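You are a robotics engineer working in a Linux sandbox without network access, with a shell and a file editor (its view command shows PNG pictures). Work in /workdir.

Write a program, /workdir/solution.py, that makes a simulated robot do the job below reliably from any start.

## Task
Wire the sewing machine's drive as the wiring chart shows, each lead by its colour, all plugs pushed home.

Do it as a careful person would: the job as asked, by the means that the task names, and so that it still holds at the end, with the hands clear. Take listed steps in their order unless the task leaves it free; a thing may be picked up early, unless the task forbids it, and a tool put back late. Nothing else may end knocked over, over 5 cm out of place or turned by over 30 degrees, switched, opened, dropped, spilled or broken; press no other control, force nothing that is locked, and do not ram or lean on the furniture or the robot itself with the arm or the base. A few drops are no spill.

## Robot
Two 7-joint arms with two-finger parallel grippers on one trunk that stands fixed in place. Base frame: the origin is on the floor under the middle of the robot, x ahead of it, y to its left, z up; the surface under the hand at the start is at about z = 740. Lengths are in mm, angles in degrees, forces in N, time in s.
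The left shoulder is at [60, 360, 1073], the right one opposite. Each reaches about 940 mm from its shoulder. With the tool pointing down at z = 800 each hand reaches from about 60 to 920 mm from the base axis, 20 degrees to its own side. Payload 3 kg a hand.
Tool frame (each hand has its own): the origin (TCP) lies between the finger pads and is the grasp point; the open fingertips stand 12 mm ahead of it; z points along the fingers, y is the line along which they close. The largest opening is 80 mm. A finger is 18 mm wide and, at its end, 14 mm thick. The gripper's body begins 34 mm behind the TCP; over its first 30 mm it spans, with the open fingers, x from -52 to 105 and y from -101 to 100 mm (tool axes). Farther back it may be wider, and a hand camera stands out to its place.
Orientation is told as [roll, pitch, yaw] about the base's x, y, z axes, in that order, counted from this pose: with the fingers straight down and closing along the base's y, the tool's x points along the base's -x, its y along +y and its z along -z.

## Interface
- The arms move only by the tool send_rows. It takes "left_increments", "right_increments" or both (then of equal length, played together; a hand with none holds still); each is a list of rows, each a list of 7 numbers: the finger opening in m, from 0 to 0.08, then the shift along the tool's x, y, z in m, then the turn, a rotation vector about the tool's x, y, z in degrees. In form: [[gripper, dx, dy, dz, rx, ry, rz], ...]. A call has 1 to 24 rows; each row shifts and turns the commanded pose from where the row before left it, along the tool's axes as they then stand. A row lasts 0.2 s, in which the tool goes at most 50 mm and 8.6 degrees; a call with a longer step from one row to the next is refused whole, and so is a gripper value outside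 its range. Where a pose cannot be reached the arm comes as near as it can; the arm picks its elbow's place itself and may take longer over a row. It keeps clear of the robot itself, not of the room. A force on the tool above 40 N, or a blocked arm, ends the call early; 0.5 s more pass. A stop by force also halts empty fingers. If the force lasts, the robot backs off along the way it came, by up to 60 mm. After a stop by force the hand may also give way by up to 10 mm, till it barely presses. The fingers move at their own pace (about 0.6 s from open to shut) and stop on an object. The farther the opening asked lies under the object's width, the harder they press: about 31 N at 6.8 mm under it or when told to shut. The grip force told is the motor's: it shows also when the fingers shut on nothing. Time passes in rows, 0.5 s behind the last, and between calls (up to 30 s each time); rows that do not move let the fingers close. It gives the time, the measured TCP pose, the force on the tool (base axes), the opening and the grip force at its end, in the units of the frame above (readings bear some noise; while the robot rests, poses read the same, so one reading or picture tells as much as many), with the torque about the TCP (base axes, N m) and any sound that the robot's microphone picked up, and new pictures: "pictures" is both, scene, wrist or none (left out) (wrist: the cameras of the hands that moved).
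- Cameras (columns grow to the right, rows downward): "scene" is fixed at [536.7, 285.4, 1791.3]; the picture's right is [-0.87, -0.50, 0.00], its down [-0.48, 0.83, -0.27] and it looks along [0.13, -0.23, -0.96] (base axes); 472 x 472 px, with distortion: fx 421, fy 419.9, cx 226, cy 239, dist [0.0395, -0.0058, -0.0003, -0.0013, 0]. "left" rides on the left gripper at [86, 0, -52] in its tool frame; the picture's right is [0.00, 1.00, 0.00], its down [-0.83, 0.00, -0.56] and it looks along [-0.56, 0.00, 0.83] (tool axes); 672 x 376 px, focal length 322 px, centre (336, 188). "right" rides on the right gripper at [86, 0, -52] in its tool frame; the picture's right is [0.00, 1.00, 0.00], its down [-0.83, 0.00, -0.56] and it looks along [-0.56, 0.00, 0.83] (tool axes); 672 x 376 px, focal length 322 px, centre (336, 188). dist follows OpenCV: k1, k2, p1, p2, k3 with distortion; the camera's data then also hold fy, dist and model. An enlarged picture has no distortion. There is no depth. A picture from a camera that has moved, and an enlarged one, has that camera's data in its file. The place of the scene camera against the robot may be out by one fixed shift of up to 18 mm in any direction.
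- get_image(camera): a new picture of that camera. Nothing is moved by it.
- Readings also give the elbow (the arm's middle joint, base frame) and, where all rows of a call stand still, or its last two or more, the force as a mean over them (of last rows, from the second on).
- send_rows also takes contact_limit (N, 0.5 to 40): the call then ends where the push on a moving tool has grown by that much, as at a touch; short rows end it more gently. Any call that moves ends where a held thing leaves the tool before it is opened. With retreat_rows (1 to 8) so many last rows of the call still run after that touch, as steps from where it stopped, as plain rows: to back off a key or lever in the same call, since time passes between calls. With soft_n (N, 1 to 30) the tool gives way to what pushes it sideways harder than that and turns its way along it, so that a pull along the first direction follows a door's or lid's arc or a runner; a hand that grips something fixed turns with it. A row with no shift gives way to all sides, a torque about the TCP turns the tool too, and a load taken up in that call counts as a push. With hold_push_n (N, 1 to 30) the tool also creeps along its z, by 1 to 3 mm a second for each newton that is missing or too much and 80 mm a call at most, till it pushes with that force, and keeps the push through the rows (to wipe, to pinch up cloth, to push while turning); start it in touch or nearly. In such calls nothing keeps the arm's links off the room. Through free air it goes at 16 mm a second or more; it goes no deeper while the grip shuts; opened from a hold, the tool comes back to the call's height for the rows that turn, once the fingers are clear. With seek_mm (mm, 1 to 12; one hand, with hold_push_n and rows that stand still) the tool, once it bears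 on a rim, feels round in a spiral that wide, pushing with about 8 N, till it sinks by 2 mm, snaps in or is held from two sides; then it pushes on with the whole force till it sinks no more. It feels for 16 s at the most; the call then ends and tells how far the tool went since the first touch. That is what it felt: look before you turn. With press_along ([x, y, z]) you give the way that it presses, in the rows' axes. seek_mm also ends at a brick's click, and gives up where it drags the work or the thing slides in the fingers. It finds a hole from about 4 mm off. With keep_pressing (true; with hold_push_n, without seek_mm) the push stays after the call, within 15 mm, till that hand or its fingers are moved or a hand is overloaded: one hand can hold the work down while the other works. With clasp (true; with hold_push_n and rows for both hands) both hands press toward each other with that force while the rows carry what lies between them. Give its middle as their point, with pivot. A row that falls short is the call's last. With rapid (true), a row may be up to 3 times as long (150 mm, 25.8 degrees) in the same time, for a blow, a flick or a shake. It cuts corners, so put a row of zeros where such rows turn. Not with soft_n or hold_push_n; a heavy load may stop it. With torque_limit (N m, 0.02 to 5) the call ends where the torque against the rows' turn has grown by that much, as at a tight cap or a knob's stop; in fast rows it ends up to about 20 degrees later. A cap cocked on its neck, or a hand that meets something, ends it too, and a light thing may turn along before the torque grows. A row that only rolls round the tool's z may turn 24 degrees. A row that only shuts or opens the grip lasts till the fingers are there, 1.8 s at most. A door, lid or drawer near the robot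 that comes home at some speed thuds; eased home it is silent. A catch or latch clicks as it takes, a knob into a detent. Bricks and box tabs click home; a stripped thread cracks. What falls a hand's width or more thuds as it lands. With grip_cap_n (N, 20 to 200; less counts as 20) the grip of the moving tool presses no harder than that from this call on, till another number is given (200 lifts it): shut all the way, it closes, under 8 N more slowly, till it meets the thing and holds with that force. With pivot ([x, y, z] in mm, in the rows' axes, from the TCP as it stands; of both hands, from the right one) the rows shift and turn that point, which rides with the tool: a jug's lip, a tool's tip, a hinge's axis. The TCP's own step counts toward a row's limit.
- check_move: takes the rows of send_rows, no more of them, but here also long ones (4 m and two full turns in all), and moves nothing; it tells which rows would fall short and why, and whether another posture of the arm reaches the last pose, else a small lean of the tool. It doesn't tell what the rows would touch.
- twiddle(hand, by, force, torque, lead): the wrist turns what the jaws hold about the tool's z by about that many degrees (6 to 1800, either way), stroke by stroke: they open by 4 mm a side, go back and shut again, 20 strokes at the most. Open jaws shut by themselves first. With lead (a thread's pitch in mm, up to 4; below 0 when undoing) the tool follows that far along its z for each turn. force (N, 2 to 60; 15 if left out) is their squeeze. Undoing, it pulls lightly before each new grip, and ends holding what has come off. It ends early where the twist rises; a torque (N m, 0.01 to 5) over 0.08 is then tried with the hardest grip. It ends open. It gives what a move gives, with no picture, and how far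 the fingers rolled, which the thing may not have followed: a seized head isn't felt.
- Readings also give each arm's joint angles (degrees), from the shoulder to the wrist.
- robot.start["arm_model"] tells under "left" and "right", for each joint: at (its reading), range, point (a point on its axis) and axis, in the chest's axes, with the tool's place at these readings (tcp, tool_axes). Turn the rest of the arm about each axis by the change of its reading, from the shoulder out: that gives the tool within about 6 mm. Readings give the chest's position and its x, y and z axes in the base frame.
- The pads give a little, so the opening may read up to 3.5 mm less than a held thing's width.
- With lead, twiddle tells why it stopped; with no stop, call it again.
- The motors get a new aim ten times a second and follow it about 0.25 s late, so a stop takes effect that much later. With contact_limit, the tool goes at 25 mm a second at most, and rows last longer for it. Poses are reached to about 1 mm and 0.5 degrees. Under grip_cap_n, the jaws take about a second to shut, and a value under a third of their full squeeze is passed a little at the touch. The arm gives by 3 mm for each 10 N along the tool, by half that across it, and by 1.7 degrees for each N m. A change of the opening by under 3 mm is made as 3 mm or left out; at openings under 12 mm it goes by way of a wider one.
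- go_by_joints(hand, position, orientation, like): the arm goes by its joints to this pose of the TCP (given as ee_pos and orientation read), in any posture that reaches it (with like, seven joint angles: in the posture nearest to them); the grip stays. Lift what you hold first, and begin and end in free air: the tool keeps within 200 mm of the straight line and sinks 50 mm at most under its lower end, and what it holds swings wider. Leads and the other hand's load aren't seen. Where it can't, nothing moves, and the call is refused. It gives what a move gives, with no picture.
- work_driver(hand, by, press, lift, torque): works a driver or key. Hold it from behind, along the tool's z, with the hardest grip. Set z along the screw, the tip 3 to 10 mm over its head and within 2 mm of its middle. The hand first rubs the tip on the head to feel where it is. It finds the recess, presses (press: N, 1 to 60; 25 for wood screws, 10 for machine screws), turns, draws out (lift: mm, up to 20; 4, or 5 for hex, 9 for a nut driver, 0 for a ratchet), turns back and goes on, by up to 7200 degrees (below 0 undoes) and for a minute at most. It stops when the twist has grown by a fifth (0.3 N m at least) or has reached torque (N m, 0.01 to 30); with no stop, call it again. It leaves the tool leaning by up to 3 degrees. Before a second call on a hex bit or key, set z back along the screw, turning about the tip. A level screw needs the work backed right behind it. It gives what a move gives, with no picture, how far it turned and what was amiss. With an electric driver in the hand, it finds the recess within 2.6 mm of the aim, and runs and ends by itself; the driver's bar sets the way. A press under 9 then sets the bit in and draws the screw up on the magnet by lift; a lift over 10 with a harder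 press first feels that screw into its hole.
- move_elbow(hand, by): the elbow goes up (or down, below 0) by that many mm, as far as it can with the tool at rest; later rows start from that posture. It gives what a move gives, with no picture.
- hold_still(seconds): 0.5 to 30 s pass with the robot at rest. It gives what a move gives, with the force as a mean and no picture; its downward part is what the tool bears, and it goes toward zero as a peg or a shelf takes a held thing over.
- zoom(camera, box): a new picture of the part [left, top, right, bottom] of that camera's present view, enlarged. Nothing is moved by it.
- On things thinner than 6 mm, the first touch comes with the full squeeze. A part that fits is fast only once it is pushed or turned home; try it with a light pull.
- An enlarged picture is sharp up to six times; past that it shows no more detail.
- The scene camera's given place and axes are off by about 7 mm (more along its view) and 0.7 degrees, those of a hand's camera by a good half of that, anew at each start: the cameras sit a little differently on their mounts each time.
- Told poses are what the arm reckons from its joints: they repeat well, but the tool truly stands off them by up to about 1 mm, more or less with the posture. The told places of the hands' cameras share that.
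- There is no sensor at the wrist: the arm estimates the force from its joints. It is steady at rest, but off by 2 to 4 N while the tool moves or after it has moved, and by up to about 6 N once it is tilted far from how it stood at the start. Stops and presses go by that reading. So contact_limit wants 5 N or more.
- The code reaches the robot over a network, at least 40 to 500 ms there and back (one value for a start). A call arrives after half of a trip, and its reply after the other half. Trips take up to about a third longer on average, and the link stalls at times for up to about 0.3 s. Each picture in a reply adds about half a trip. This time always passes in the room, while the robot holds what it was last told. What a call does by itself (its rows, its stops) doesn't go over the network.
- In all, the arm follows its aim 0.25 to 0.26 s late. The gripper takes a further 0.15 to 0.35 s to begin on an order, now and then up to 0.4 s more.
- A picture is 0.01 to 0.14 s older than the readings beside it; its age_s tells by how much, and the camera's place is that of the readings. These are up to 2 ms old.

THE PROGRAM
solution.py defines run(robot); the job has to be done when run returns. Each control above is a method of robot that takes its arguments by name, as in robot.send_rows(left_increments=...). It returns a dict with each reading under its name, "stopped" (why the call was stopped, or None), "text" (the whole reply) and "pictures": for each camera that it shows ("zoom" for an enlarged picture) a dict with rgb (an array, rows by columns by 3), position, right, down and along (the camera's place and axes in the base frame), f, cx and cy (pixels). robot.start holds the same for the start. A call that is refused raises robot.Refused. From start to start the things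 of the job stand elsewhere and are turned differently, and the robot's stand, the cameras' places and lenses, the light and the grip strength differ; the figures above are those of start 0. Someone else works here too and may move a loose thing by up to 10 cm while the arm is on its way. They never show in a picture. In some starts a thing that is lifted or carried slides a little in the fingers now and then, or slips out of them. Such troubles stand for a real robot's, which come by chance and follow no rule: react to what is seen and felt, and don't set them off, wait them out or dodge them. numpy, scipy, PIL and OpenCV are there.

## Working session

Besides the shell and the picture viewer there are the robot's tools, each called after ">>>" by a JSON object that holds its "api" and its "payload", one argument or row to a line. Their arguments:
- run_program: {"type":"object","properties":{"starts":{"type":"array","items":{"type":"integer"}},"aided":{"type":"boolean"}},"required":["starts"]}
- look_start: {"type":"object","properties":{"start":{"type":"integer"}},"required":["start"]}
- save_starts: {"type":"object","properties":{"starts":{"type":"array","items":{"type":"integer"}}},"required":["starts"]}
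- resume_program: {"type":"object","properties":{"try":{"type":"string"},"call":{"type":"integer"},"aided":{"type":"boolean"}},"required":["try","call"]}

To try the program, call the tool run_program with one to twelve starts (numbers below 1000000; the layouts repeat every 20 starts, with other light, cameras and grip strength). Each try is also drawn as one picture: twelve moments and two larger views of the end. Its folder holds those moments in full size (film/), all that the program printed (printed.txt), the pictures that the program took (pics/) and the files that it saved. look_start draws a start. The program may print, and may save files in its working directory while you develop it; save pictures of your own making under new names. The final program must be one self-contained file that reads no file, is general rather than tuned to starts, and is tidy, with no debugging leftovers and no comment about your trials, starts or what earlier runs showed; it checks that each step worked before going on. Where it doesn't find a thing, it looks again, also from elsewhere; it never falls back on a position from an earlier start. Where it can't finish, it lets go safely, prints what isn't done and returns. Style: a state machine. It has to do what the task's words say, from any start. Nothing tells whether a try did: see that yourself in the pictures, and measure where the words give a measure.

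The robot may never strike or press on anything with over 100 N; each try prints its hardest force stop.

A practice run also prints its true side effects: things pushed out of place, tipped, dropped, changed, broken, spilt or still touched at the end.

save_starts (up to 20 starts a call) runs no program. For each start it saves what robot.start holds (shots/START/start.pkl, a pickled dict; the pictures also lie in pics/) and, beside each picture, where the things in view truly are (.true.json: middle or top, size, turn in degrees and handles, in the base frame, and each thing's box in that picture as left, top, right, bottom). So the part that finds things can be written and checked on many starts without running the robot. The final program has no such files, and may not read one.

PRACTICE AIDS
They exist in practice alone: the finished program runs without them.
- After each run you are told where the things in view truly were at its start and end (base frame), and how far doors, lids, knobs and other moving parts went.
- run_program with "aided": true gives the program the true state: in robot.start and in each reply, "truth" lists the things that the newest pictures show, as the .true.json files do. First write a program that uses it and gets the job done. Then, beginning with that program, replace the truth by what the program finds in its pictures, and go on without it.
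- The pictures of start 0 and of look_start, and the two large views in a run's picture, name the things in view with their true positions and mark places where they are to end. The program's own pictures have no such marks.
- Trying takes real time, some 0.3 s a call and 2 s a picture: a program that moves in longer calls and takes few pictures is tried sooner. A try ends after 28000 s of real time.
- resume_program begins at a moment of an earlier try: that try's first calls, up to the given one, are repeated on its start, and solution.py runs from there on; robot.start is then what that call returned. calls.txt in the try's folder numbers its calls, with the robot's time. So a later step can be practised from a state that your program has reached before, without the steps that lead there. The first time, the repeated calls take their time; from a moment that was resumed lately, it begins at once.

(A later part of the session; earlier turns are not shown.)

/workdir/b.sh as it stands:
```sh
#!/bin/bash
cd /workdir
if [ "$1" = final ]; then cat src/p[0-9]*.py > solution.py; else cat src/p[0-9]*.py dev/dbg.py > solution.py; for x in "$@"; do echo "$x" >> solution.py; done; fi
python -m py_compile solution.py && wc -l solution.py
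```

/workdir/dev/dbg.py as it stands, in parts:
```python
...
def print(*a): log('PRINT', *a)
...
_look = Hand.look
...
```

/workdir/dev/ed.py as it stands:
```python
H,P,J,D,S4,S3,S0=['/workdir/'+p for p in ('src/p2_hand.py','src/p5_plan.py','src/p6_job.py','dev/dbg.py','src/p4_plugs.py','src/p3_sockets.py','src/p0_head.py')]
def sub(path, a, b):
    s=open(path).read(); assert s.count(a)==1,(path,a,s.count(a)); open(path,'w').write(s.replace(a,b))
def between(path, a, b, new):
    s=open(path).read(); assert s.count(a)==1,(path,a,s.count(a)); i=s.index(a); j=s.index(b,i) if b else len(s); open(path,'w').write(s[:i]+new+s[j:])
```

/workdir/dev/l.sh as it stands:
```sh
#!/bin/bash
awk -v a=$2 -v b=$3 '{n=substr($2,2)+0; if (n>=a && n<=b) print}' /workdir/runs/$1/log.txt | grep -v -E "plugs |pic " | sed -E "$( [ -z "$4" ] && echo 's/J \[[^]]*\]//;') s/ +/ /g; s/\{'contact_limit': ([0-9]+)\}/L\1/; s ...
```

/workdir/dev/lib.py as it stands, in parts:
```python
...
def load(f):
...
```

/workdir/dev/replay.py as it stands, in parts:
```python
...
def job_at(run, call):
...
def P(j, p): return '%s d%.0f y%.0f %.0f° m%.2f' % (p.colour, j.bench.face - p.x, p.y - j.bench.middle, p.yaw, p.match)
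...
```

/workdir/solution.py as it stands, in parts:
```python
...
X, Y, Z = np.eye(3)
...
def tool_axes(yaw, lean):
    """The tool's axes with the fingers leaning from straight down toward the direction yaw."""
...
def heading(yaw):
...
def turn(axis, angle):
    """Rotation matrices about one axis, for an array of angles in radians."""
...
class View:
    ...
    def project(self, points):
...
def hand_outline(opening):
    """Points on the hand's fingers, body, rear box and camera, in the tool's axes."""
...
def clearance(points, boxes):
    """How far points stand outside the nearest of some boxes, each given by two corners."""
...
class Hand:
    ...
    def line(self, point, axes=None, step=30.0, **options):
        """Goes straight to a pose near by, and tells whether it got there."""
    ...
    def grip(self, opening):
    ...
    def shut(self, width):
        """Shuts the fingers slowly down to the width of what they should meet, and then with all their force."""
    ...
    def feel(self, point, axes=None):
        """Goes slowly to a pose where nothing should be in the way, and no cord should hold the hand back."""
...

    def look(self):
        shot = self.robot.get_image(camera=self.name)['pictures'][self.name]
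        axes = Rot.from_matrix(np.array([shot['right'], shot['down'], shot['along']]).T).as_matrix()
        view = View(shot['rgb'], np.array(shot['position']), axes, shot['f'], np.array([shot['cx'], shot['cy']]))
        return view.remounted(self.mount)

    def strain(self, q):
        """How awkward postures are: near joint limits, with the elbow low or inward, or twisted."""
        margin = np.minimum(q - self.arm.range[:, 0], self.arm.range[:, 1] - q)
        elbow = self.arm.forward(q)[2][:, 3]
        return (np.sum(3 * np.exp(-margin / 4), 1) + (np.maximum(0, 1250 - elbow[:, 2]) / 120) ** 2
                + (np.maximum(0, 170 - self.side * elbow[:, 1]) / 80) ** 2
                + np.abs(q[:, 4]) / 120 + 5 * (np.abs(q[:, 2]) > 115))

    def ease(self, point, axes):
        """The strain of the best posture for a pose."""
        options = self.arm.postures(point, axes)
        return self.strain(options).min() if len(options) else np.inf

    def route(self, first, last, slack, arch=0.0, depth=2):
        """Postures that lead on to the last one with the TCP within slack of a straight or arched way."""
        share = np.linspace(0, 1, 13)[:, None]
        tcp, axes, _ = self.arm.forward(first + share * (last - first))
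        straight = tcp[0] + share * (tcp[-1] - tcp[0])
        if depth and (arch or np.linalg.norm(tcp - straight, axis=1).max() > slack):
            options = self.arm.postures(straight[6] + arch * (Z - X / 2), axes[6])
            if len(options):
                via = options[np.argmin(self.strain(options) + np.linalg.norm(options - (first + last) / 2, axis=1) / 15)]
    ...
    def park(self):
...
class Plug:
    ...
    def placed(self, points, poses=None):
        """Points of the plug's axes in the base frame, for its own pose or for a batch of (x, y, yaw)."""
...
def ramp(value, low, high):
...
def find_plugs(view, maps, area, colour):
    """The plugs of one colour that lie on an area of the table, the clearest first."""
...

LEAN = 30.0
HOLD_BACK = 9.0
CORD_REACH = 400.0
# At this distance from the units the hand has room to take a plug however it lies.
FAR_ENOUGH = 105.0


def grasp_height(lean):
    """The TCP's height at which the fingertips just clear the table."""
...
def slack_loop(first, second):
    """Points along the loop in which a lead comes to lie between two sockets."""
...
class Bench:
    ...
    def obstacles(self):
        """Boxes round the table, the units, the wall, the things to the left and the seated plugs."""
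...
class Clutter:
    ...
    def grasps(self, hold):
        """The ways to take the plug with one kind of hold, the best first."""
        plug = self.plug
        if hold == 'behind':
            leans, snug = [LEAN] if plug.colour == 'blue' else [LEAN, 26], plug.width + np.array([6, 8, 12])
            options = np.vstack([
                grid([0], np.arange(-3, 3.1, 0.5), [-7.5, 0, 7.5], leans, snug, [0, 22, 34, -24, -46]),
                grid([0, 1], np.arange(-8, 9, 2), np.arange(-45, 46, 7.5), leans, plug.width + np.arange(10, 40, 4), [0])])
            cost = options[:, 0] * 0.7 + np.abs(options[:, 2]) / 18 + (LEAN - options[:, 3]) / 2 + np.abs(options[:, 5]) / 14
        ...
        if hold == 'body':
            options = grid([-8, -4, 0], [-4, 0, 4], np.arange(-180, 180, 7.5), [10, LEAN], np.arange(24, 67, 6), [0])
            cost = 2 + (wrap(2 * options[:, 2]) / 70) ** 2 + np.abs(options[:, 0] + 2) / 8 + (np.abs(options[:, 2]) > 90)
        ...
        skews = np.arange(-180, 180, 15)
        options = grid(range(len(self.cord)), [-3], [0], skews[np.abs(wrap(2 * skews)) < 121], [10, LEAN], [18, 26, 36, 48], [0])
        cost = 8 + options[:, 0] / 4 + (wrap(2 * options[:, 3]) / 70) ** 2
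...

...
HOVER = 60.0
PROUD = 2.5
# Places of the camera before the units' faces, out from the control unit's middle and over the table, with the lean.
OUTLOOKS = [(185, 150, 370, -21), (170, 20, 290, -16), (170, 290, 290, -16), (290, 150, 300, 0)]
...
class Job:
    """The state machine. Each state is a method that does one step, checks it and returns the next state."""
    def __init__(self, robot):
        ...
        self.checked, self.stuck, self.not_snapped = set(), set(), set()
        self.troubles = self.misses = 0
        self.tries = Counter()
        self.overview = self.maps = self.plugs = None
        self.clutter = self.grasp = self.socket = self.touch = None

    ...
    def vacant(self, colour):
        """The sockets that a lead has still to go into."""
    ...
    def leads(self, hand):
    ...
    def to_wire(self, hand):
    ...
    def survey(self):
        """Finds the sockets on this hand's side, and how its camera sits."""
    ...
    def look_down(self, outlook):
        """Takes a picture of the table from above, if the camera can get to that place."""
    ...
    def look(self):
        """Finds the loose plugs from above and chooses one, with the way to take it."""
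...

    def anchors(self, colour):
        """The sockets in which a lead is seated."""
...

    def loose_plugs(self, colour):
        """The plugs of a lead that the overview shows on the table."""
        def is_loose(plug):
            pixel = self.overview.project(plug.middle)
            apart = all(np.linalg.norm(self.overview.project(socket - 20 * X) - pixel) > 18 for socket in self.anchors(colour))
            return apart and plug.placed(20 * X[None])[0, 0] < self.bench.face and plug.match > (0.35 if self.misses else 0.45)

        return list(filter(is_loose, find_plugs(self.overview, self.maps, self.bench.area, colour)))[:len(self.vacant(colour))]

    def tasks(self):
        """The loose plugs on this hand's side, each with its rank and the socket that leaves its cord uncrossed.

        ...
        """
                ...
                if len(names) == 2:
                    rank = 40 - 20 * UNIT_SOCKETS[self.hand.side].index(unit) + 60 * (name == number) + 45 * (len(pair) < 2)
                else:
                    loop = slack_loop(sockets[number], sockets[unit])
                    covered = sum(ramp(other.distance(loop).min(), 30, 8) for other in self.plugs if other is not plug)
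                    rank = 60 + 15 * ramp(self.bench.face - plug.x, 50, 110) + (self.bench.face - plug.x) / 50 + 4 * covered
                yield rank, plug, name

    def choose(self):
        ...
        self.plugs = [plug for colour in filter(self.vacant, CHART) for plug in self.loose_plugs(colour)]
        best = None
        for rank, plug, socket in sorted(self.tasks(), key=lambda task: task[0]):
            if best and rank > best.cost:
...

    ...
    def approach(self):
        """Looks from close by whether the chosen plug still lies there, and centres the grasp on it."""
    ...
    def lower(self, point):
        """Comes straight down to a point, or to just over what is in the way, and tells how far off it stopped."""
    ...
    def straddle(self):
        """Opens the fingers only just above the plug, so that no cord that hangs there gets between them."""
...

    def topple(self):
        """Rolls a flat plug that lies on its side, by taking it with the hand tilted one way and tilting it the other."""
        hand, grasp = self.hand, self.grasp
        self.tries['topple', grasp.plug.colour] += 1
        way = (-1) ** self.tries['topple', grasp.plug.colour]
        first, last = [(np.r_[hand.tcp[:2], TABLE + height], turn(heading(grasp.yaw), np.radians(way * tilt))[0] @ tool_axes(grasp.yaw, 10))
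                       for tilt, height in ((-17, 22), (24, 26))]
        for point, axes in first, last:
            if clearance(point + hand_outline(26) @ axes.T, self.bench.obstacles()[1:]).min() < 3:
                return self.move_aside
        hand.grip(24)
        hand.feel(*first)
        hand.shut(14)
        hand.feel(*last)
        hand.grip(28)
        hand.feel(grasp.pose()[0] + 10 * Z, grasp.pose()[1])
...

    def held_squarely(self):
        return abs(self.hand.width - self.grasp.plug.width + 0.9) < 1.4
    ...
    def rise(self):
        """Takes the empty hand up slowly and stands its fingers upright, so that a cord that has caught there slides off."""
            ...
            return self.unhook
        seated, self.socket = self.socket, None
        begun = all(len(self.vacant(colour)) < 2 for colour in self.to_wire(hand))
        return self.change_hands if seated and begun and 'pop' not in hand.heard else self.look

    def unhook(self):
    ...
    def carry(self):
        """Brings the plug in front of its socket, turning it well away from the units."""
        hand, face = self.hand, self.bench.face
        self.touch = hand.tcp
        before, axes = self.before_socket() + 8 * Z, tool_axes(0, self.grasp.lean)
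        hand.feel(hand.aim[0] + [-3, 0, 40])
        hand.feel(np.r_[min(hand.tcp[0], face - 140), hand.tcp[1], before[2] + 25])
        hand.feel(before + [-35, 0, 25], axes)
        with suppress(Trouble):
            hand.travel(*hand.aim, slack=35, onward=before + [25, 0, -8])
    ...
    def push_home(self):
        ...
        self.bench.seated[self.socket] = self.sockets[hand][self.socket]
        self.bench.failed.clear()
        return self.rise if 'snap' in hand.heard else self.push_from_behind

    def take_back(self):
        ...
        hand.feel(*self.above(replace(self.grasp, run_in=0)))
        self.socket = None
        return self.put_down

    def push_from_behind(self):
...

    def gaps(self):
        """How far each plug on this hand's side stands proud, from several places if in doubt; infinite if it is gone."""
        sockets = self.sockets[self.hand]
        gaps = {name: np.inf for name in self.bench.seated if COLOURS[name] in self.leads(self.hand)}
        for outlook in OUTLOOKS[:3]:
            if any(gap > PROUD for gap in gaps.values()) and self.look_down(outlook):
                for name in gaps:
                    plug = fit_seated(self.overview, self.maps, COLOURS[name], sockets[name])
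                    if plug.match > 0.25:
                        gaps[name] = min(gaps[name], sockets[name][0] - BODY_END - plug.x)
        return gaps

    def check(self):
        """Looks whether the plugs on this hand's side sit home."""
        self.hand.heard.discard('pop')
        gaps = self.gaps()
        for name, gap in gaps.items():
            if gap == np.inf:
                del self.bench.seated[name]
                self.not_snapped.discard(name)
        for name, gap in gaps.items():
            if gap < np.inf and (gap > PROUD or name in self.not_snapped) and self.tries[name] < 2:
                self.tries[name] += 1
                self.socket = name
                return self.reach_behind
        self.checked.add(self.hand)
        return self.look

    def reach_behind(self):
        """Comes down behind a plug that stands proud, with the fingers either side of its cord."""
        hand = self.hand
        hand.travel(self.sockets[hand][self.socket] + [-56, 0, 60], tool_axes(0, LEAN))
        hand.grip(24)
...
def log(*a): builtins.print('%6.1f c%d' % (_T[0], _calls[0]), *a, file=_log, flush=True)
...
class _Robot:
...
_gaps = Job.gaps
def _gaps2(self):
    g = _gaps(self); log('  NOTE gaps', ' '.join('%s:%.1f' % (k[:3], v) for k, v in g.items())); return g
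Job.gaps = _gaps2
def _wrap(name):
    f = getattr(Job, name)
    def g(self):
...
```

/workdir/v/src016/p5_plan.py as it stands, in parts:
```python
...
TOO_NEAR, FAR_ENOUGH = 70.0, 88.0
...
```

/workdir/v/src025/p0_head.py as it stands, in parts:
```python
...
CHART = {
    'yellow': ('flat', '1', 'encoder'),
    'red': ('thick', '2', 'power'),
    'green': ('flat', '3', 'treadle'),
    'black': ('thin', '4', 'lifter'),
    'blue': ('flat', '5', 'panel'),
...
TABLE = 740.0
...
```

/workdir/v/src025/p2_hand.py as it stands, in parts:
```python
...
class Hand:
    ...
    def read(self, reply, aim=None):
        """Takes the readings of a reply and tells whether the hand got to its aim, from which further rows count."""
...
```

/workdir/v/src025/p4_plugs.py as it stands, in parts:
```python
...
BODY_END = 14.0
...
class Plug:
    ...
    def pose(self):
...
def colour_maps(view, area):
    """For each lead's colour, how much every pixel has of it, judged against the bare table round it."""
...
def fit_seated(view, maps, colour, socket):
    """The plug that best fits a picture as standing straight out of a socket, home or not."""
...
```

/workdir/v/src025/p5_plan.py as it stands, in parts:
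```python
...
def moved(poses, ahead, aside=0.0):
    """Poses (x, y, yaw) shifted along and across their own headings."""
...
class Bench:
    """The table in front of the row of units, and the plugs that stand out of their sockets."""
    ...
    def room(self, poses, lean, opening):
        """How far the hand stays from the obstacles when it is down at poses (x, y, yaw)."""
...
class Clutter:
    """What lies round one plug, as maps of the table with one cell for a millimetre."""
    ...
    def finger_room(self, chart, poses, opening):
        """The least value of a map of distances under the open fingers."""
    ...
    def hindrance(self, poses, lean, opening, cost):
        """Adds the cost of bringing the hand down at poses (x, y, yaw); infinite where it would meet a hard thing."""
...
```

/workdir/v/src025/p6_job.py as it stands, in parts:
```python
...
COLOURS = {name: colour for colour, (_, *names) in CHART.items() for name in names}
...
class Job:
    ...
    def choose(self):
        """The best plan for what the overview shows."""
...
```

```bash
cd /workdir; dev/s '025_start[135678]' 170 | sed -E 's/ \|w[0-9.]+ \|h[0-9.]+ ok$//' | awk '/^==|^F|\||!!/' | cut -c1-200
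```

```text
== 025_start1
F 695 Y 101
100 c52 black d132 y-112 92°  op19 c0.3 lifter |w11.6 |h7.8 |E n3 6.6(-2.2,2.6) |P n6 10.5(-2.2,1.6) snap
194 c93 blue d88 y-136 101°  sk-45 op47 c5.1 None <c102 left the tool> |w16.2 |to d224 y-143 101° c3.9
246 c117 blue d52 y-128 87° BODY sk-68 ln10 op60 c7.3 None |w16.2 dz3.4 |to d127 y-117 87° c2.1
477 c232 red d75 y-15 -66° BODY sk45 ln10 op54 c5.3 None |w16.8 |to d156 y-37 -66° c3.0
610 c295 yellow d151 y152 -116°  op23 RUN22 c3.4 encoder |w16.2 REF… |h10.3 ok
775 c380 yellow d183 y161 -96°  sk-8 op27 c1.7 1 |w16.2 REF… |h10.1 ok
943 c466 green d189 y49 -82°  sk8 op31 c3.2 3 |w16.2 dz2.2 |h10.0 ok
1104 c548 red d170 y22 -85°  op24 c0.4 2 |w16.8 |h8.6 ok |gaps tre:1.0 pow:-2.0 enc:-1.0 1:-2.0 3:-1.5 2:-1.5 |gaps lam:-2.5 lif:0.5 pan:0.5 4:1.0 5:-1.5 6:-2.5
== 025_start3
F 645 Y 100
146 c89 blue d100 y-174 110° BODY sk-52 op54 c5.9 None <c98 left the tool> |w16.0 |to d153 y-208 110° c1.7
187 c113 blue d48 y-164 88° BODY sk-68 ln10 op66 c8.3 None <c122 left the tool> |w16.2 |to d128 y-156 88° c2.5
231 c137 blue d128 y-141 103°  op25 c0.5 panel |w16.2 REF… |h11.0 ok
372 c231 red d77 y164 -88° BODY sk52 op54 c6.0 None |w16.8 |to d117 y277 -88° c4.9
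416 c254 red d78 y254 -76°  sk45 op48 c4.8 power |w29.6 |to d93 y329 -31° c4.3
513 c317 yellow d117 y-7 -78°  op23 c2.3 None |w16.2 |to d155 y-13 -78° c1.1
681 c420 green d247 y185 -82°  op25 RUN-24 c2.7 3 REF… |w16.1 dz3.2 REF |h8.0 ok
760 c471 black d204 y-134 81°  op21 c0.8 4 |w11.2 dz3.8 |h10.9 ok
956 c595 red d100 y204 -34°  op24 RUN34 c8.0 2 |w16.6 |h8.6 ok |gaps tre:1.5 pow:-1.5 enc:-1.0 3:1.0 1:-0.5 2:-0.5 |gaps lam:0.0 lif:-0.5 pan:-1.5 5:-0.5 4:0.5 6:-4.0
== 025_start5
F 645 Y 50
163 c94 blue d99 y-102 90°  op39 c4.9 None |w16.3 |to d161 y-201 90° c4.4
208 c117 blue d63 y-102 90° BODY sk-68 ln10 op60 c7.0 None <c126 left the tool> |w16.3 |to d134 y-106 90° c1.8
410 c231 red d118 y6 -89°  op24 c0.4 power |w16.6 |h8.5 |E n2 11.5 |P n4 13.6(1.6,0.) snap
481 c269 yellow d81 y74 -85° BODY sk52 ln10 op54 c5.9 None <c278 left the tool> |w16.3 |to d161 y67 -100° c2.9
526 c293 yellow d45 y79 -88° BODY sk75 ln10 op66 c9.4 None |w37.4 dz5.0 |to d125 y81 -13° c3.5
933 c526 white d260 y-145 85°  op19 c4.5 6 |w11.2 dz3.6 |h9.1 ok
1007 c568 red d191 y146 -64°  sk-45 op48 c3.3 2 |w29.8 |to d215 y134 -109° c0.8
1047 c590 red d216 y130 -70°  sk-30 op40 c2.3 2 <c599 left the tool> |w17.0 REF… |h13.0 |E n2 12.6 snap |P n2 12.6 snap |gaps tre:0.5 pow:-1.0 enc:-1.5 3:-0.5 1:-1.0 2:-0
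== 025_start6
F 694 Y 0
18 c13 white d219 y-111 95°  op19 c0.3 lamp !!c16 approach: the white moved
169 c102 blue d62 y-94 91° BODY sk-60 op60 c6.7 None |w16.0 |to d216 y-102 91° c3.9
334 c202 blue d14 y-52 68° CORD sk-45 op48 c25.8 None |w2.0 dz3.6 |to d118 y-195 63° c5.2
373 c225 blue d44 y-74 46° CORD sk-30 op48 c18.8 None |w2.7 |to d145 y-93 46° c3.5 |UNHOOK c246 z155
571 c348 red d121 y27 -120°  sk45 op44 c5.1 None |w29.6 |to d146 y49 -75° c0.7
608 c371 red d91 y9 -121° BODY sk165 ln10 op36 c4.5 None |w16.8 |to d119 y-9 59° c2.1
956 c589 yellow d192 y24 -109°  op25 c0.4 1 |w16.4 |h8.5 ok |gaps tre:-0.5 pow:-1.0 enc:-2.0 3:-1.0 2:0.5 1:-1.5 |gaps lam:0.0 lif:0.0 6:-1.5 4:0.0 pan:-0.5 5:-1.0
== 025_start7
F 694 Y 1
89 c52 black d146 y-175 83°  sk8 op21 RUN-46 c8.2 lifter |w11.2 dz3.7 |h-3.3 take_back
163 c95 blue d104 y-46 79°  op25 c2.1 None |w16.3 |to d121 y-145 79° c4.1
204 c118 blue d68 y-63 95° BODY sk-60 op60 c6.8 None |w16.0 |to d105 y-38 50° c4.1
305 c180 black d163 y-189 107°  op27 c4.0 lifter !!c189 take: met black plug
334 c197 black d163 y-188 106°  op25 RUN-24 c4.3 lifter !!c207 take: met black plug
366 c215 black d161 y-189 100°  sk45 op43 c3.4 lifter |w26.9 |to d187 y-190 145° c0.8
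407 c238 black d142 y-208 98°  op19 c9.5 lifter |w11.2 dz3.9 |h9.7 ok
488 c290 green d218 y54 -82°  op23 c5.1 treadle |w16.0 dz2.8 |h11.3 ok
559 c330 red d85 y164 -70°  sk8 op30 RUN22 c5.9 None |w16.7 |to d123 y82 -70° c3.9
603 c355 red d27 y150 -73° BODY sk60 op60 c6.9 None |w16.7 |to d95 y141 -58° c3.1
1118 c662 green d263 y54 -98°  op25 c0.4 3 |w16.3 |h11.3 ok |gaps tre:0.0 pow:-1.0 enc:-1.5 2:-0.5 1:-1.0 3:0.5 |gaps lam:-3.0 pan:-2.0 lif:-0.5 4:0.0 5:-0.5 6:-4.0
== 025_start8
F 695 Y 1
87 c53 black d156 y-160 116°  op19 c0.3 lifter |w11.8 REF… |h8.5 ok
153 c95 blue d85 y-54 123° BODY sk-180 op30 c6.6 None |w16.3 |to d180 y-97 -42° c3.1
192 c117 blue d55 y-34 123° BODY sk-142 ln10 op48 c5.2 None |w16.3 |to d128 y-76 -57° c3.0
230 c140 blue d128 y-75 130°  sk-30 op39 c2.4 panel <c149 left the tool> |w16.3 |h12.2 |E n2 9.(-1.5,1.4) |P n5 12.1(-1.3,1.4) snap
313 c193 green d228 y116 -80°  op23 c5.0 treadle |w16.3 dz2.5 |h12.5 ok
380 c234 red d89 y183 -74°  sk45 op48 c4.7 None |w29.8 |to d150 y127 -29° c3.3
479 c296 yellow d182 y-24 -82°  op23 c2.5 encoder |w16.3 |h10.3 |E n2 8.2(-1.5,1.1) |P n6 12.9(-1.7,0.6) snap
741 c458 green d263 y110 -85°  op25 c0.4 3 |w16.3 |h11.4 |E n3 9.5 |P n5 13.1 snap
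824 c499 white d245 y-126 90°  sk-8 op25 RUN34 c9.0 6 |w2.9 |to d226 y-120 90° c1.7
926 c564 white d227 y-84 90°  sk-8 op21 RUN-24 c8.6 6 |w11.8 dz2.4 |h3.3 ok |gaps lam:-0.5 lif:1.5 pan:0.5 5:0.0 4:1.5 6:-0.5 |gaps tre:0.0 pow:-1.5 enc:-1.0 2:-1.0 3:-0.
```

```bash
cd /workdir; cat > dev/t1.py <<'E'
exec(open('/workdir/dev/replay.py').read().split("if __name__")[0])
for call in 230,253:
    j=job_at('025_start4',call); j.choose(); plug=max([p for p in j.plugs if p.colour=='red'],key=lambda p:p.x)
    c=Clutter(j.bench,j.overview,j.maps,j.plugs,plug); print(P(j,plug), j.bench.seated)
    for skew in (75,90,105,120):
      for lean in (10,30):
        poses=moved(plug.pose[None]+skew*Z,-8.,0.); op=np.array([66.])
        print(skew,lean,'own',c.finger_room(c.own,poses,op),'oth',c.finger_room(c.others,poses,op),'room',j.bench.room(poses,np.array([float(lean)]),op), c.hindrance(poses,np.array([float(lean)]),op,np.zeros(1)))
E
python dev/t1.py; grep -c REFUSED runs/025_*/log.txt; grep -h REFUSED runs/025_*/log.txt | sed -E 's/.*REFUSED//; s/[-0-9.]+/N/g' | sort | uniq -c | cut -c1-260
```

```text
red d36 y-85 -124° m0.96 {'lamp': array([ 645.3, -335.4,  773.9]), 'lifter': array([ 645.3, -248.6,  773.9]), 'panel': array([ 645.3, -147.7,  773.9]), 'treadle': array([644.6, 414.2, 774.3])}
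75 10 own [5.5] oth [12.9] room [-44.1] [inf]
75 30 own [5.5] oth [12.9] room [-32.2] [inf]
90 10 own [7.] oth [24.3] room [-25.4] [inf]
90 30 own [7.] oth [24.3] room [-10.3] [inf]
105 10 own [5.6] oth [34.] room [-3.1] [inf]
105 30 own [5.6] oth [34.] room [14.7] [inf]
120 10 own [6.1] oth [42.5] room [-0.6] [inf]
120 30 own [6.1] oth [42.5] room [11.9] [inf]
red d36 y-81 -95° m0.86 {'lamp': array([ 645.3, -335.4,  773.9]), 'lifter': array([ 645.3, -248.6,  773.9]), 'panel': array([ 645.3, -147.7,  773.9]), 'treadle': array([644.6, 414.2, 774.3])}
75 10 own [5.5] oth [84.7] room [-4.6] [inf]
75 30 own [5.5] oth [84.7] room [12.3] [inf]
90 10 own [7.] oth [74.1] room [-0.5] [inf]
90 30 own [7.] oth [74.1] room [15.3] [inf]
105 10 own [5.6] oth [65.9] room [-1.4] [inf]
105 30 own [5.6] oth [65.9] room [3.2] [inf]
120 10 own [6.1] oth [60.7] room [-11.2] [inf]
120 30 own [6.1] oth [60.7] room [0.] [inf]
runs/025_start0/log.txt:0
runs/025_start1/log.txt:4
runs/025_start3/log.txt:5
runs/025_start4/log.txt:0
runs/025_start5/log.txt:2
runs/025_start6/log.txt:0
runs/025_start7/log.txt:0
runs/025_start8/log.txt:2
     13  go_by_joints it found no way there; nothing moved
```

```bash
cd /workdir; cat > dev/t_gap.py <<'E'
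exec(open('/workdir/dev/lib.py').read())
for run in sys.argv[1:]:
    rows={}
    for f in sorted(glob.glob(f'/workdir/runs/{run}/*_look.pkl')+glob.glob(f'/workdir/runs/{run}/*_check.pkl')):
        v=load(f); e=v.extra; b=Bench(np.mean([e['sockets'][n] for n in '123456'],0))
        if v.place[2]<TABLE+340: continue
        names=[n for n in e['seated'] if n in e['sockets'] and (CHART[COLOURS[n]][2] in e['sockets'])]
        if not names: continue
        maps=colour_maps(v,b.area)
        for n in names:
            p=fit_seated(v,maps,COLOURS[n],e['sockets'][n]); rows.setdefault(n,[]).append('%.1f%s'%(e['sockets'][n][0]-BODY_END-p.x,'?' if p.match<0.25 else ''))
    print(run, ' | '.join(n[:3]+' '+' '.join(r[:9] if len(r)<10 else r[:5]+['..']+r[-3:]) for n,r in rows.items()))
E
python dev/t_gap.py 025_start0 025_start3 025_start4 025_start7; C=4 Z=0.7 python dev/at.py 025_4:498:1 025_4:501:1 025_4:525:1 025_4:553:1; dev/l.sh 025_start4 507 514; dev/l.sh 025_start4 604 609
```

```text
025_start0 lam -2.0 -2.0 -2.0 -2.0 -2.0 -1.5 -1.5 | lif 0.5 0.5 0.5 0.5 0.5 1.0 | tre -0.5 0.5 0.5 -0.5 0.5 0.5 0.0 -0.5 | pow -2.5 -2.0 -2.5 -2.0 -2.0 | pan 1.0 0.5 1.0 1.0 1.5 | enc -2.5 -2.5 -2.0 -2.5 | 4 0.0 0.5 0.5 0.5 | 2 -2.5 -2.5 -2.5 | 5 -1.0 0.5 | 1 -1.5 -1.5 | 6 -3.0
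025_start3 lam -1.0 -0.5 -0.5 -1.5 -0.5 -0.5 -0.5 0.0 | lif 0.0 -0.5 0.0 0.0 0.0 0.0 -0.5 | tre 0.5 0.0 0.5 1.5 0.5 0.5 -0.5 1.0 1.5 | pow -1.0 -1.5 -1.5 -1.0 -1.5 -1.5 | pan -2.0 -1.5 -1.5 -1.5 | enc -0.5 -1.0 -1.5 -1.0 | 5 -1.0 -0.5 -0.5 | 3 0.5 0.5 1.0 | 4 0.5 0.5 | 1 -1.0 -0.5 | 2 -0.5 | 6 -4.0
025_start4 lam -2.0 -2.0 -2.5 -2.0 -2.0 -2.0 -1.0 -1.0 -1.5 | lif 0.0 -0.5 0.0 -0.5 0.5 0.0 0.5 0.5 | tre -0.5 -0.5 0.0 0.0 0.0 .. 0.5 0.0 0.5 | enc -2.0 -2.5 -2.0 -2.0 -2.0 .. -2.0 -1.5 -2.0 | pan 0.0 0.0 0.0 0.0 0.0 0.5 | 2 -1.5 -1.5 -1.5 -1.0 -0.5 .. -0.5 -0.5 0.0 | 5 -0.5 -0.5 -0.5 -0.5 0.0 | 1 -1.5 -1.0 1.5 2.0 2.0 .. 1.5 1.5 1.5 | 4 0.5 0.5 0.0 0.5 | 3 -0.5 -1.0 0.0 0.0 0.0 .. 0.0 0.0 -0.5 | 6 0.0
025_start7 lam -3.0 -3.0 -2.5 -3.0 -3.0 .. -2.5 -3.0 -3.0 | pan -1.5 -2.5 -2.5 -2.5 -2.0 -2.0 -2.0 -2.0 | tre 0.5 0.5 -0.5 0.0 0.0 0.5 0.0 0.0 | pow -1.0 -1.5 -1.0 -1.0 -1.0 | lif -0.5 0.0 -0.5 -0.5 | enc -2.0 -2.0 -2.0 -1.5 | 4 0.5 0.5 0.0 | 2 -1.5 -1.0 -0.5 | 5 -1.0 -0.5 | 1 -1.5 -1.0 | 3 0.5 | 6 -4.0
c507 r [366.6 -180.8 755.2] [-0.3 -30.0 74.0] F [-2.2 -0.5 1.4] w 11.9 26.8 
c507 NOTE took w 11.9 dz -0.2 carry
c507 STATE carry right
c509 r L10 [363.0 -180.3 795.0] [-0.2 -30.0 74.0] F [-0.7 -2.6 -0.7] w 11.9 26.4 
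c511 r L10 [362.3 -180.0 815.2] [-0.3 -30.0 74.0] F [0.4 -3.5 -0.4] w 11.9 26.7 
c513 r L10 [389.0 -170.4 814.0] [-0.1 -29.6 64.6] F [-2.3 -5.3 -2.5] T [0.06 -0.02 -0.1] w 11.9 26.4 row 2 : touch
c514 r L7 [393.7 -170.6 813.4] [-0.1 -29.4 62.9] F [-1.6 -7.1 -2.4] T [-0.02 -0.03 -0.02] w 11.9 26.6 row 2 : touch
c514 PRINT carry: the right hand is held up at [ 394. -171. 813.]
c514 STATE recover right
c604 l [560.6 163.0 757.7] [-0.2 -29.9 -32.2] F [-2.6 -0.9 5.7] w 3.2 28.8 
c604 NOTE took w 3.2 dz 2.3 move_aside
c604 STATE move_aside left
c606 l L10 [561.0 165.0 777.9] [-0.1 -29.8 -32.1] F [-2.0 0.9 -2.8] w 3.2 29.3 
c608 l L10 [548.1 152.8 778.3] [0.0 -30.1 -32.0] F [3.4 -0.4 -0.9] T [0.11 -0.11 0.23] w 3.2 28.9 row 2 : touch
c609 l L7 [547.4 151.4 778.0] [0.2 -30.5 -31.6] F [2.9 0.3 -0.9] T [0.02 -0.19 0.31] w 3.2 29.1 row 4 : touch
c609 PRINT move_aside: the left hand is held up at [547. 151. 778.]
c609 STATE recover left
```

View /workdir/v/m.png

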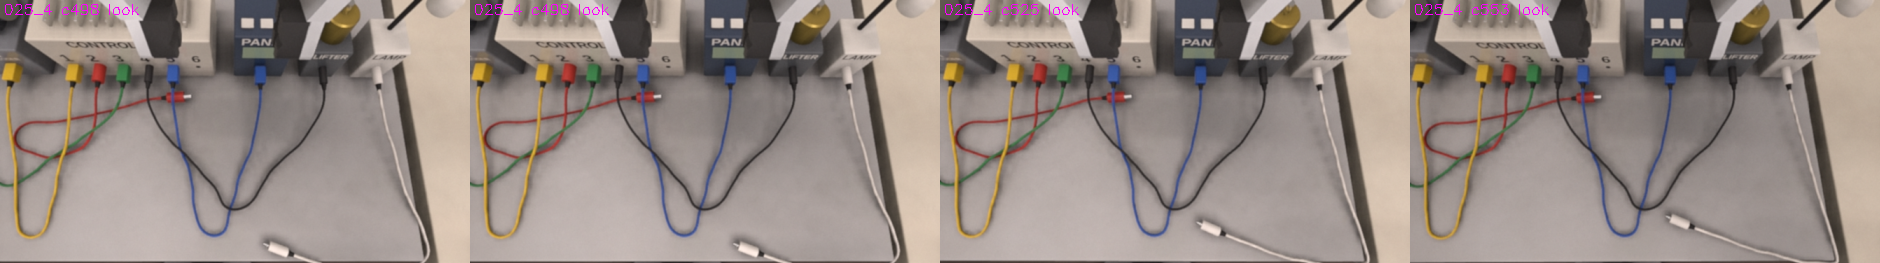

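```bash
cd /workdir; cat > /tmp/e.py <<'E'
exec(open('/workdir/dev/ed.py').read())
sub(P,"np.arange(-180, 180, 7.5), [10, LEAN], np.arange(24, 67, 6), [0])","np.arange(-180, 180, 7.5), LEANS, np.arange(24, 73, 6), [0])")
sub(P,"< 121], [10, LEAN], [18, 26, 36, 48], [0])","< 121], LEANS, [18, 26, 36, 48], [0])")
sub(P,"LEAN = 30.0\n","LEAN = 30.0\nLEANS = (10.0, 22.0, LEAN)\n")
sub(J,"        self.tries = Counter()\n","        self.tries = Counter()\n        self.sightings, self.home_gaps, self.has_seated = [], {}, False\n")
sub(J,"""        self.misses = 0
        if self.hand not in self.sockets:""","""        self.misses, self.has_seated = 0, False
        if self.hand not in self.sockets:""")
between(J,"    def look(self):","    def anchors(",'''    def look(self):
        """Finds the loose plugs from above and chooses one, with the way to take it."""
        if 'pop' in self.hand.heard:
            return self.check
        if not self.to_wire(self.hand):
            return self.change_hands
        seen = self.look_down(OUTLOOKS[self.misses])
        if seen and not self.misses:
            self.home_gaps = self.gaps() | self.home_gaps
        plan = seen and self.choose()
        if plan and self.can_wait(plan):
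            return self.change_hands
        if plan:
            self.clutter, self.grasp, self.socket, self.misses = plan.clutter, plan.grasp, plan.socket, 0
            return self.approach
        self.misses += 1
        if self.misses < len(OUTLOOKS):
            return self.look
        self.stuck.add(self.hand)
        return self.change_hands

    def can_wait(self, plan):
        """Whether the other hand should have a turn before this plug goes into the control unit."""
        waits = self.has_seated and self.to_wire(self.other) and self.bench.face - plan.grasp.plug.x > TOO_NEAR
        return waits and plan.socket and plan.socket.isdigit()

''')
between(J,"    def loose_plugs(","    def tasks(",'''    def loose_plugs(self, colour):
        """The plugs of a lead that the overview shows on the table; a half hidden one counts where one was seen before."""
        def is_loose(plug):
            pixel = self.overview.project(plug.middle)
            apart = all(np.linalg.norm(self.overview.project(socket - 20 * X) - pixel) > 18 for socket in self.anchors(colour))
            known = any(seen.colour == colour and np.linalg.norm(seen.pose - plug.pose) < 20 for seen in self.sightings)
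            return apart and plug.placed(20 * X[None])[0, 0] < self.bench.face and (known or plug.match > 0.45 - 0.06 * self.misses)

        return list(filter(is_loose, find_plugs(self.overview, self.maps, self.bench.area, colour)))[:len(self.vacant(colour))]

''')
sub(J,"""                else:
                    loop = slack_loop(""","""                elif self.bench.face - plug.x < TOO_NEAR and name == number and self.other not in self.sockets:
                    rank, name = 50, None
                else:
                    loop = slack_loop(""")
sub(J,"rank = 60 + 15 * ramp(self.bench.face - plug.x, 50, 110) +","rank = 55 + 30 * ramp(self.bench.face - plug.x, 60, 110) +")
sub(J,"+ 60 * (name == number) + 45 * (len(pair) < 2)","+ 80 * (name == number) + 45 * (len(pair) < 2)")
sub(J,"""        best = None
        for rank, plug, socket in sorted""","""        self.sightings += self.plugs
        best = None
        for rank, plug, socket in sorted""")
sub(P,"FAR_ENOUGH = 105.0\n","FAR_ENOUGH = 105.0\n# Nearer than this, a plug gets out of reach once others are seated over it.\nTOO_NEAR = 80.0\n")
sub(J,"""        seated, self.socket = self.socket, None
        begun = all(len(self.vacant(colour)) < 2 for colour in self.to_wire(hand))
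        return self.change_hands if seated and begun and 'pop' not in hand.heard else self.look
""","""        self.socket = None
        return self.look
""")
sub(J,"""        self.bench.failed.clear()
""","""        self.bench.failed.clear()
        self.has_seated = True
""")
between(J,"    def gaps(self):","    def reach_behind(",'''    def gaps(self):
        """How far each plug that the overview shows in a socket on this hand's side seems to stand proud."""
        sockets = self.sockets[self.hand]
        plugs = {name: fit_seated(self.overview, self.maps, COLOURS[name], sockets[name]) for name in self.own_seated()}
        return {name: sockets[name][0] - BODY_END - plug.x for name, plug in plugs.items() if plug.match > 0.25}

    def own_seated(self):
        return [name for name in self.bench.seated if COLOURS[name] in self.leads(self.hand)]

    def check(self):
        """Looks, from several places if in doubt, whether the plugs on this hand's side are there and still sit home."""
        self.hand.heard.discard('pop')
        gaps, crept = dict.fromkeys(self.own_seated(), np.inf), set()
        for outlook in OUTLOOKS[:3]:
            if any(gap > PROUD for gap in gaps.values()) and self.look_down(outlook):
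                for name, gap in self.gaps().items():
                    gaps[name] = min(gaps[name], gap)
                    if outlook is OUTLOOKS[0] and gap > self.home_gaps.get(name, gap) + CREPT:
                        crept.add(name)
        for name, gap in gaps.items():
            if gap == np.inf:
                del self.bench.seated[name]
                self.not_snapped.discard(name)
        for name, gap in gaps.items():
            if gap < np.inf and (gap > PROUD or name in crept | self.not_snapped) and self.tries[name] < 2:
                self.tries[name] += 1
                self.socket = name
                return self.reach_behind
        self.checked.add(self.hand)
        return self.look

''')
sub(J,"PROUD = 2.5\n","# A plug isn't home if it seems to stand this far out of its socket, or this much farther than when it had just gone in.\nPROUD, CREPT = 2.5, 1.7\n")
between(J,"    def topple(self):","    def held_squarely(",'''    def topple(self):
        """Lifts a flat plug that lies on its side, rolls it past its balance and lets it go."""
        hand, grasp = self.hand, self.grasp
        self.tries['topple', grasp.plug.colour] += 1
        roll = turn(heading(grasp.yaw), np.radians(52) * (-1) ** self.tries['topple', grasp.plug.colour])[0]
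        point, axes = np.r_[hand.tcp[:2], TABLE + 68], roll @ tool_axes(grasp.yaw, grasp.lean)
        if clearance(point + hand_outline(40) @ axes.T, self.bench.obstacles()).min() < 3 or hand.ease(point, axes) > 8:
            return self.move_aside
        hand.feel(point)
        hand.line(point, axes, contact_limit=20)
        hand.grip(40)
        hand.line(point + 20 * Z, grasp.pose()[1], contact_limit=20)
        return self.rise

''')
sub(J,"""        hand.feel(np.r_[min(hand.tcp[0], face - 140), hand.tcp[1], before[2] + 25])
        hand.feel(before + [-35, 0, 25], axes)
""","""        hand.feel(np.r_[min(hand.tcp[0], face - 140), hand.tcp[1], before[2] + height])
        hand.feel(before + [-35, 0, height], axes)
        if height > 25:
            hand.feel(before + [-35, 0, 25])
""")
sub(J,'''        """Brings the plug in front of its socket, turning it well away from the units."""
        hand, face = self.hand, self.bench.face
        self.touch = hand.tcp
''','''        """Brings the plug in front of its socket, turning it well away from the units, and higher if its cord has caught."""
        hand, face = self.hand, self.bench.face
        self.touch, height = hand.tcp, (25, 110, 25, 170)[self.tries['carry', self.socket] % 4]
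        self.tries['carry', self.socket] += 1
''')
sub(D,"""    g = _gaps(self); log('  NOTE gaps', ' '.join('%s:%.1f' % (k[:3], v) for k, v in g.items())); return g""","""    g = _gaps(self)
    if _state[0] == 'check': log('  NOTE gaps', ' '.join('%s:%.1f%s' % (k[:3], v, '(%+.1f)' % (v - self.home_gaps[k]) if abs(v - self.home_gaps.get(k, v)) > 1.2 else '') for k, v in g.items()))
    return g""")
E
python /tmp/e.py; ./b.sh; python --version; python dev/replay.py 025_4:230 025_4:253 025_4:374 | cut -c1-150 | grep -E "best|red d[34]"
cat > dev/x.py <<'E'
def run(robot):
    j = _job[0] = Job(_Robot(robot)); j.hand, j.other = j.other, j.hand; j.other.park(); h = j.hand
    def pick():
        j.look_down(OUTLOOKS[0]); j.plugs = [p for c in CHART for p in j.loose_plugs(c)]; log('  plugs', *map(_plug, j.plugs))
        plug = min([p for p in j.plugs if p.colour == 'green'], key=lambda p: p.x)
        plan = j.plan(plug, '3'); j.clutter, j.grasp, j.socket = plan.clutter, plan.grasp, '3'; j.bench.failed.clear()
        j.approach(); j.straddle(); j.lower(j.grasp.pose()[0]); h.shut(17); log('  NOTE w', h.width); builtins.print(h.width)
    j.survey(); pick()
    n = 0
    for k in range(5):
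        w = h.width; j.tries['topple', 'green'] = 0
        s = j.topple(); builtins.print(s.__name__); j.rise(); pick()
        n += abs(h.width - w) > 1.5
        if n == 2: break
    log('  NOTE turned', n); builtins.print('turned', n)
    s = j.carry
    while s.__name__ not in ('rise', 'take_back'): s = s()
    h.look(); builtins.print(s.__name__, h.heard)
E
cat dev/x.py >> solution.py
```

```text
1459 solution.py
Python 3.13.15
025_4:230 best ('red d105 y-98 -121° m0.87', 'behind sk38 ln30 op48 run0 yaw-83 c3.5', None)
   20 red d36 y-85 -124° m0.96 power [(120, 'body sk120 ln22 op60 run0 yaw-4 c7.9', 0.2)]
025_4:253 best ('red d36 y-81 -95° m0.86', 'body sk82 ln22 op66 run0 yaw-13 c9.5', None)
   20 red d36 y-81 -95° m0.86 power [(101, 'body sk82 ln22 op66 run0 yaw-13 c9.5', 0.1)]
025_4:374 best ('red d42 y-59 -87° m0.64', 'cord sk30 ln22 op36 run0 yaw-42 c16.8', None)
   64 red d42 y-59 -87° m0.64 power [(200, 'body sk68 ln22 op66 run0 yaw-20 c17.4', 0.0), (31, 'cord sk30 ln22 op36 run0 yaw-42 c16.8', 0.0)]
```

>>> {"api": "run_program", "payload": {
  "starts": [1,8],
  "aided": true
}}

```text
start 1: the program ran to its end; ended at 257 s after 128 calls; force stops 0; side effects: none; picture: runs/026_start1/film.png
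truly, at the start (base frame, mm): red lead middle [582.0, 222.0, 748.0]; red plug middle [653.0, 98.0, 749.0], turned 21.0 degrees; red plug middle [619.0, 85.0, 749.0], turned 21.0 degrees; yellow lead middle [586.0, 392.0, 743.0]; yellow plug middle [546.0, 254.0, 747.0], turned -23.0 degrees; yellow plug middle [513.0, 268.0, 747.0], turned -23.0 degrees; green lead middle [480.0, 262.0, 743.0]; green plug middle [548.0, 134.0, 747.0], turned 14.0 degrees; green plug middle [513.0, 125.0, 747.0], turned 14.0 degrees; blue lead middle [651.0, -171.0, 743.0]; blue plug middle [642.0, -27.0, 747.0], turned 11.0 degrees; blue plug middle [607.0, -34.0, 747.0], turned 11.0 degrees; black lead middle [549.0, -153.0, 743.0]; black plug middle [564.0, -12.0, 746.0], turned 1.0 degrees; black plug middle [528.0, -12.0, 746.0], turned 1.0 degrees; white lead middle [450.0, -227.0, 743.0]
truly, at the end (base frame, mm): red lead middle [582.0, 222.0, 748.0]; red plug middle [653.0, 98.0, 749.0], turned 21.0 degrees; red plug middle [619.0, 85.0, 749.0], turned 21.0 degrees; yellow lead middle [586.0, 392.0, 743.0]; yellow plug middle [546.0, 254.0, 747.0], turned -23.0 degrees; yellow plug middle [513.0, 268.0, 747.0], turned -23.0 degrees; green lead middle [521.0, 140.0, 749.0]; green plug middle [596.0, 107.0, 747.0], turned 16.0 degrees; green plug middle [682.0, 120.0, 774.0], turned 90.0 degrees; blue lead middle [651.0, -171.0, 743.0]; blue plug middle [642.0, -27.0, 747.0], turned 11.0 degrees; blue plug middle [607.0, -34.0, 747.0], turned 11.0 degrees; black lead middle [549.0, -153.0, 743.0]; black plug middle [564.0, -12.0, 746.0], turned 1.0 degrees; black plug middle [528.0, -12.0, 746.0], turned 1.0 degrees; white lead middle [450.0, -227.0, 743.0]
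16.2
move_aside
16.2
move_aside
16.2
move_aside
16.2
move_aside
16.2
move_aside
16.2
turned 0
rise {'snap'}

start 8: the program ran to its end; ended at 215 s after 131 calls; force stops 0; side effects: none; picture: runs/026_start8/film.png
truly, at the start (base frame, mm): red lead middle [584.0, 324.0, 743.0]; red plug middle [641.0, 192.0, 749.0], turned 16.0 degrees; red plug middle [606.0, 182.0, 749.0], turned 16.0 degrees; yellow lead middle [502.0, 116.0, 743.0]; yellow plug middle [512.0, -24.0, 747.0], turned 5.0 degrees; yellow plug middle [476.0, -27.0, 747.0], turned 5.0 degrees; green lead middle [426.0, 252.0, 743.0]; green plug middle [467.0, 114.0, 747.0], turned 9.0 degrees; green plug middle [432.0, 108.0, 747.0], turned 9.0 degrees; blue lead middle [662.0, -178.0, 743.0]; blue plug middle [639.0, -33.0, 747.0], turned 34.0 degrees; blue plug middle [610.0, -53.0, 747.0], turned 34.0 degrees; black lead middle [585.0, -295.0, 743.0]; black plug middle [539.0, -160.0, 746.0], turned 26.0 degrees; black plug middle [507.0, -176.0, 746.0], turned 26.0 degrees; white lead middle [463.0, -247.0, 743.0]
truly, at the end (base frame, mm): red lead middle [584.0, 324.0, 743.0]; red plug middle [641.0, 192.0, 749.0], turned 16.0 degrees; yellow plug middle [512.0, -24.0, 747.0], turned 5.0 degrees; yellow plug middle [477.0, -43.0, 747.0], turned 4.0 degrees; green lead middle [465.0, 48.0, 705.0]; green plug middle [682.0, 20.0, 774.0], turned 89.0 degrees; green plug middle [385.0, 56.0, 506.0], turned -15.0 degrees; blue lead middle [662.0, -178.0, 743.0]; blue plug middle [639.0, -33.0, 747.0], turned 34.0 degrees; blue plug middle [610.0, -53.0, 747.0], turned 34.0 degrees; black lead middle [585.0, -295.0, 743.0]; black plug middle [539.0, -160.0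, 746.0], turned 26.0 degrees; black plug middle [507.0, -176.0, 746.0], turned 26.0 degrees; white lead middle [463.0, -247.0, 743.0]; white plug middle [480.0, -105.0, 746.0], turned 0.0 degrees; white plug middle [444.0, -105.0, 746.0], turned 0.0 degrees
16.3
move_aside
16.3
move_aside
16.6
move_aside
16.3
move_aside
16.3
move_aside
16.3
turned 0
rise {'thud', 'snap'}
```

```bash
cd /workdir; grep -h -E "slipped|thud" runs/0[12][0-58-9]_*/log.txt | cut -c1-120 | head; cat > /tmp/e.py <<'E'
exec(open('/workdir/dev/ed.py').read())
between(J,"    def topple(self):","    def held_squarely(",'''    def topple(self):
        """Lifts a flat plug that lies on its side, rolls it past its balance and lets it go."""
        hand, grasp = self.hand, self.grasp
        self.tries['topple', grasp.plug.colour] += 1
        roll = turn(heading(grasp.yaw), np.radians(50) * (-1) ** self.tries['topple', grasp.plug.colour])[0]
        point = np.r_[self.bench.face - np.clip(self.bench.face - hand.tcp[0], 130, 200), hand.tcp[1], TABLE + 66]
        axes = roll @ tool_axes(grasp.yaw, 15)
        if clearance(point + hand_outline(40) @ axes.T, self.bench.obstacles()).min() < 3 or hand.ease(point, axes) > 8:
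            return self.move_aside
        hand.feel(point)
        hand.line(point, axes, contact_limit=20)
        hand.grip(40)
        hand.line(point + 20 * Z, grasp.pose()[1], contact_limit=20)
        return self.rise

''')
E
python /tmp/e.py; ./b.sh; sed -i 's/s = j.topple(); builtins.print(s.__name__); j.rise(); pick()/s = j.topple(); builtins.print(s.__name__); assert s.__name__ == "rise"; j.rise(); pick()/' dev/x.py; cat dev/x.py >> solution.py
```

```text
1080.9 c544     go_b l  [547.8, 97.1, 816.4] [0.0, -30.3, -49.1] F [0.5, -0.7, 2.5] w 26.1 0.1 J [ -5  31  29 140  -4 -1
 641.5 c405     go_b r  [483.1, 12.3, 811.7] [2.0, -25.3, 50.6] F [2.3, -0.9, 0.3] w 0.0 32.0 J [ 23  29  17 137   0  -9
1257.6 c799     send l  [408.1, 314.8, 814.2] [-0.1, -10.1, 120.3] F [1.5, 1.4, 1.9] w 25.7 0.1 J [ -60   14   63  157  
1757.3 c1111     go_b r  [505.0, -49.8, 1030.6] [0.0, 20.9, -0.2] F [2.5, -0.8, -0.6] w 13.4 0.1 J [-25  23  63 107  -8 
 813.1 c477     send l  [527.6, 199.3, 844.4] [17.2, -9.0, -89.0] F [10.2, -2.6, -4.2] w 24.6 0.1 J [ 122  -42 -114  140
1460 solution.py
```

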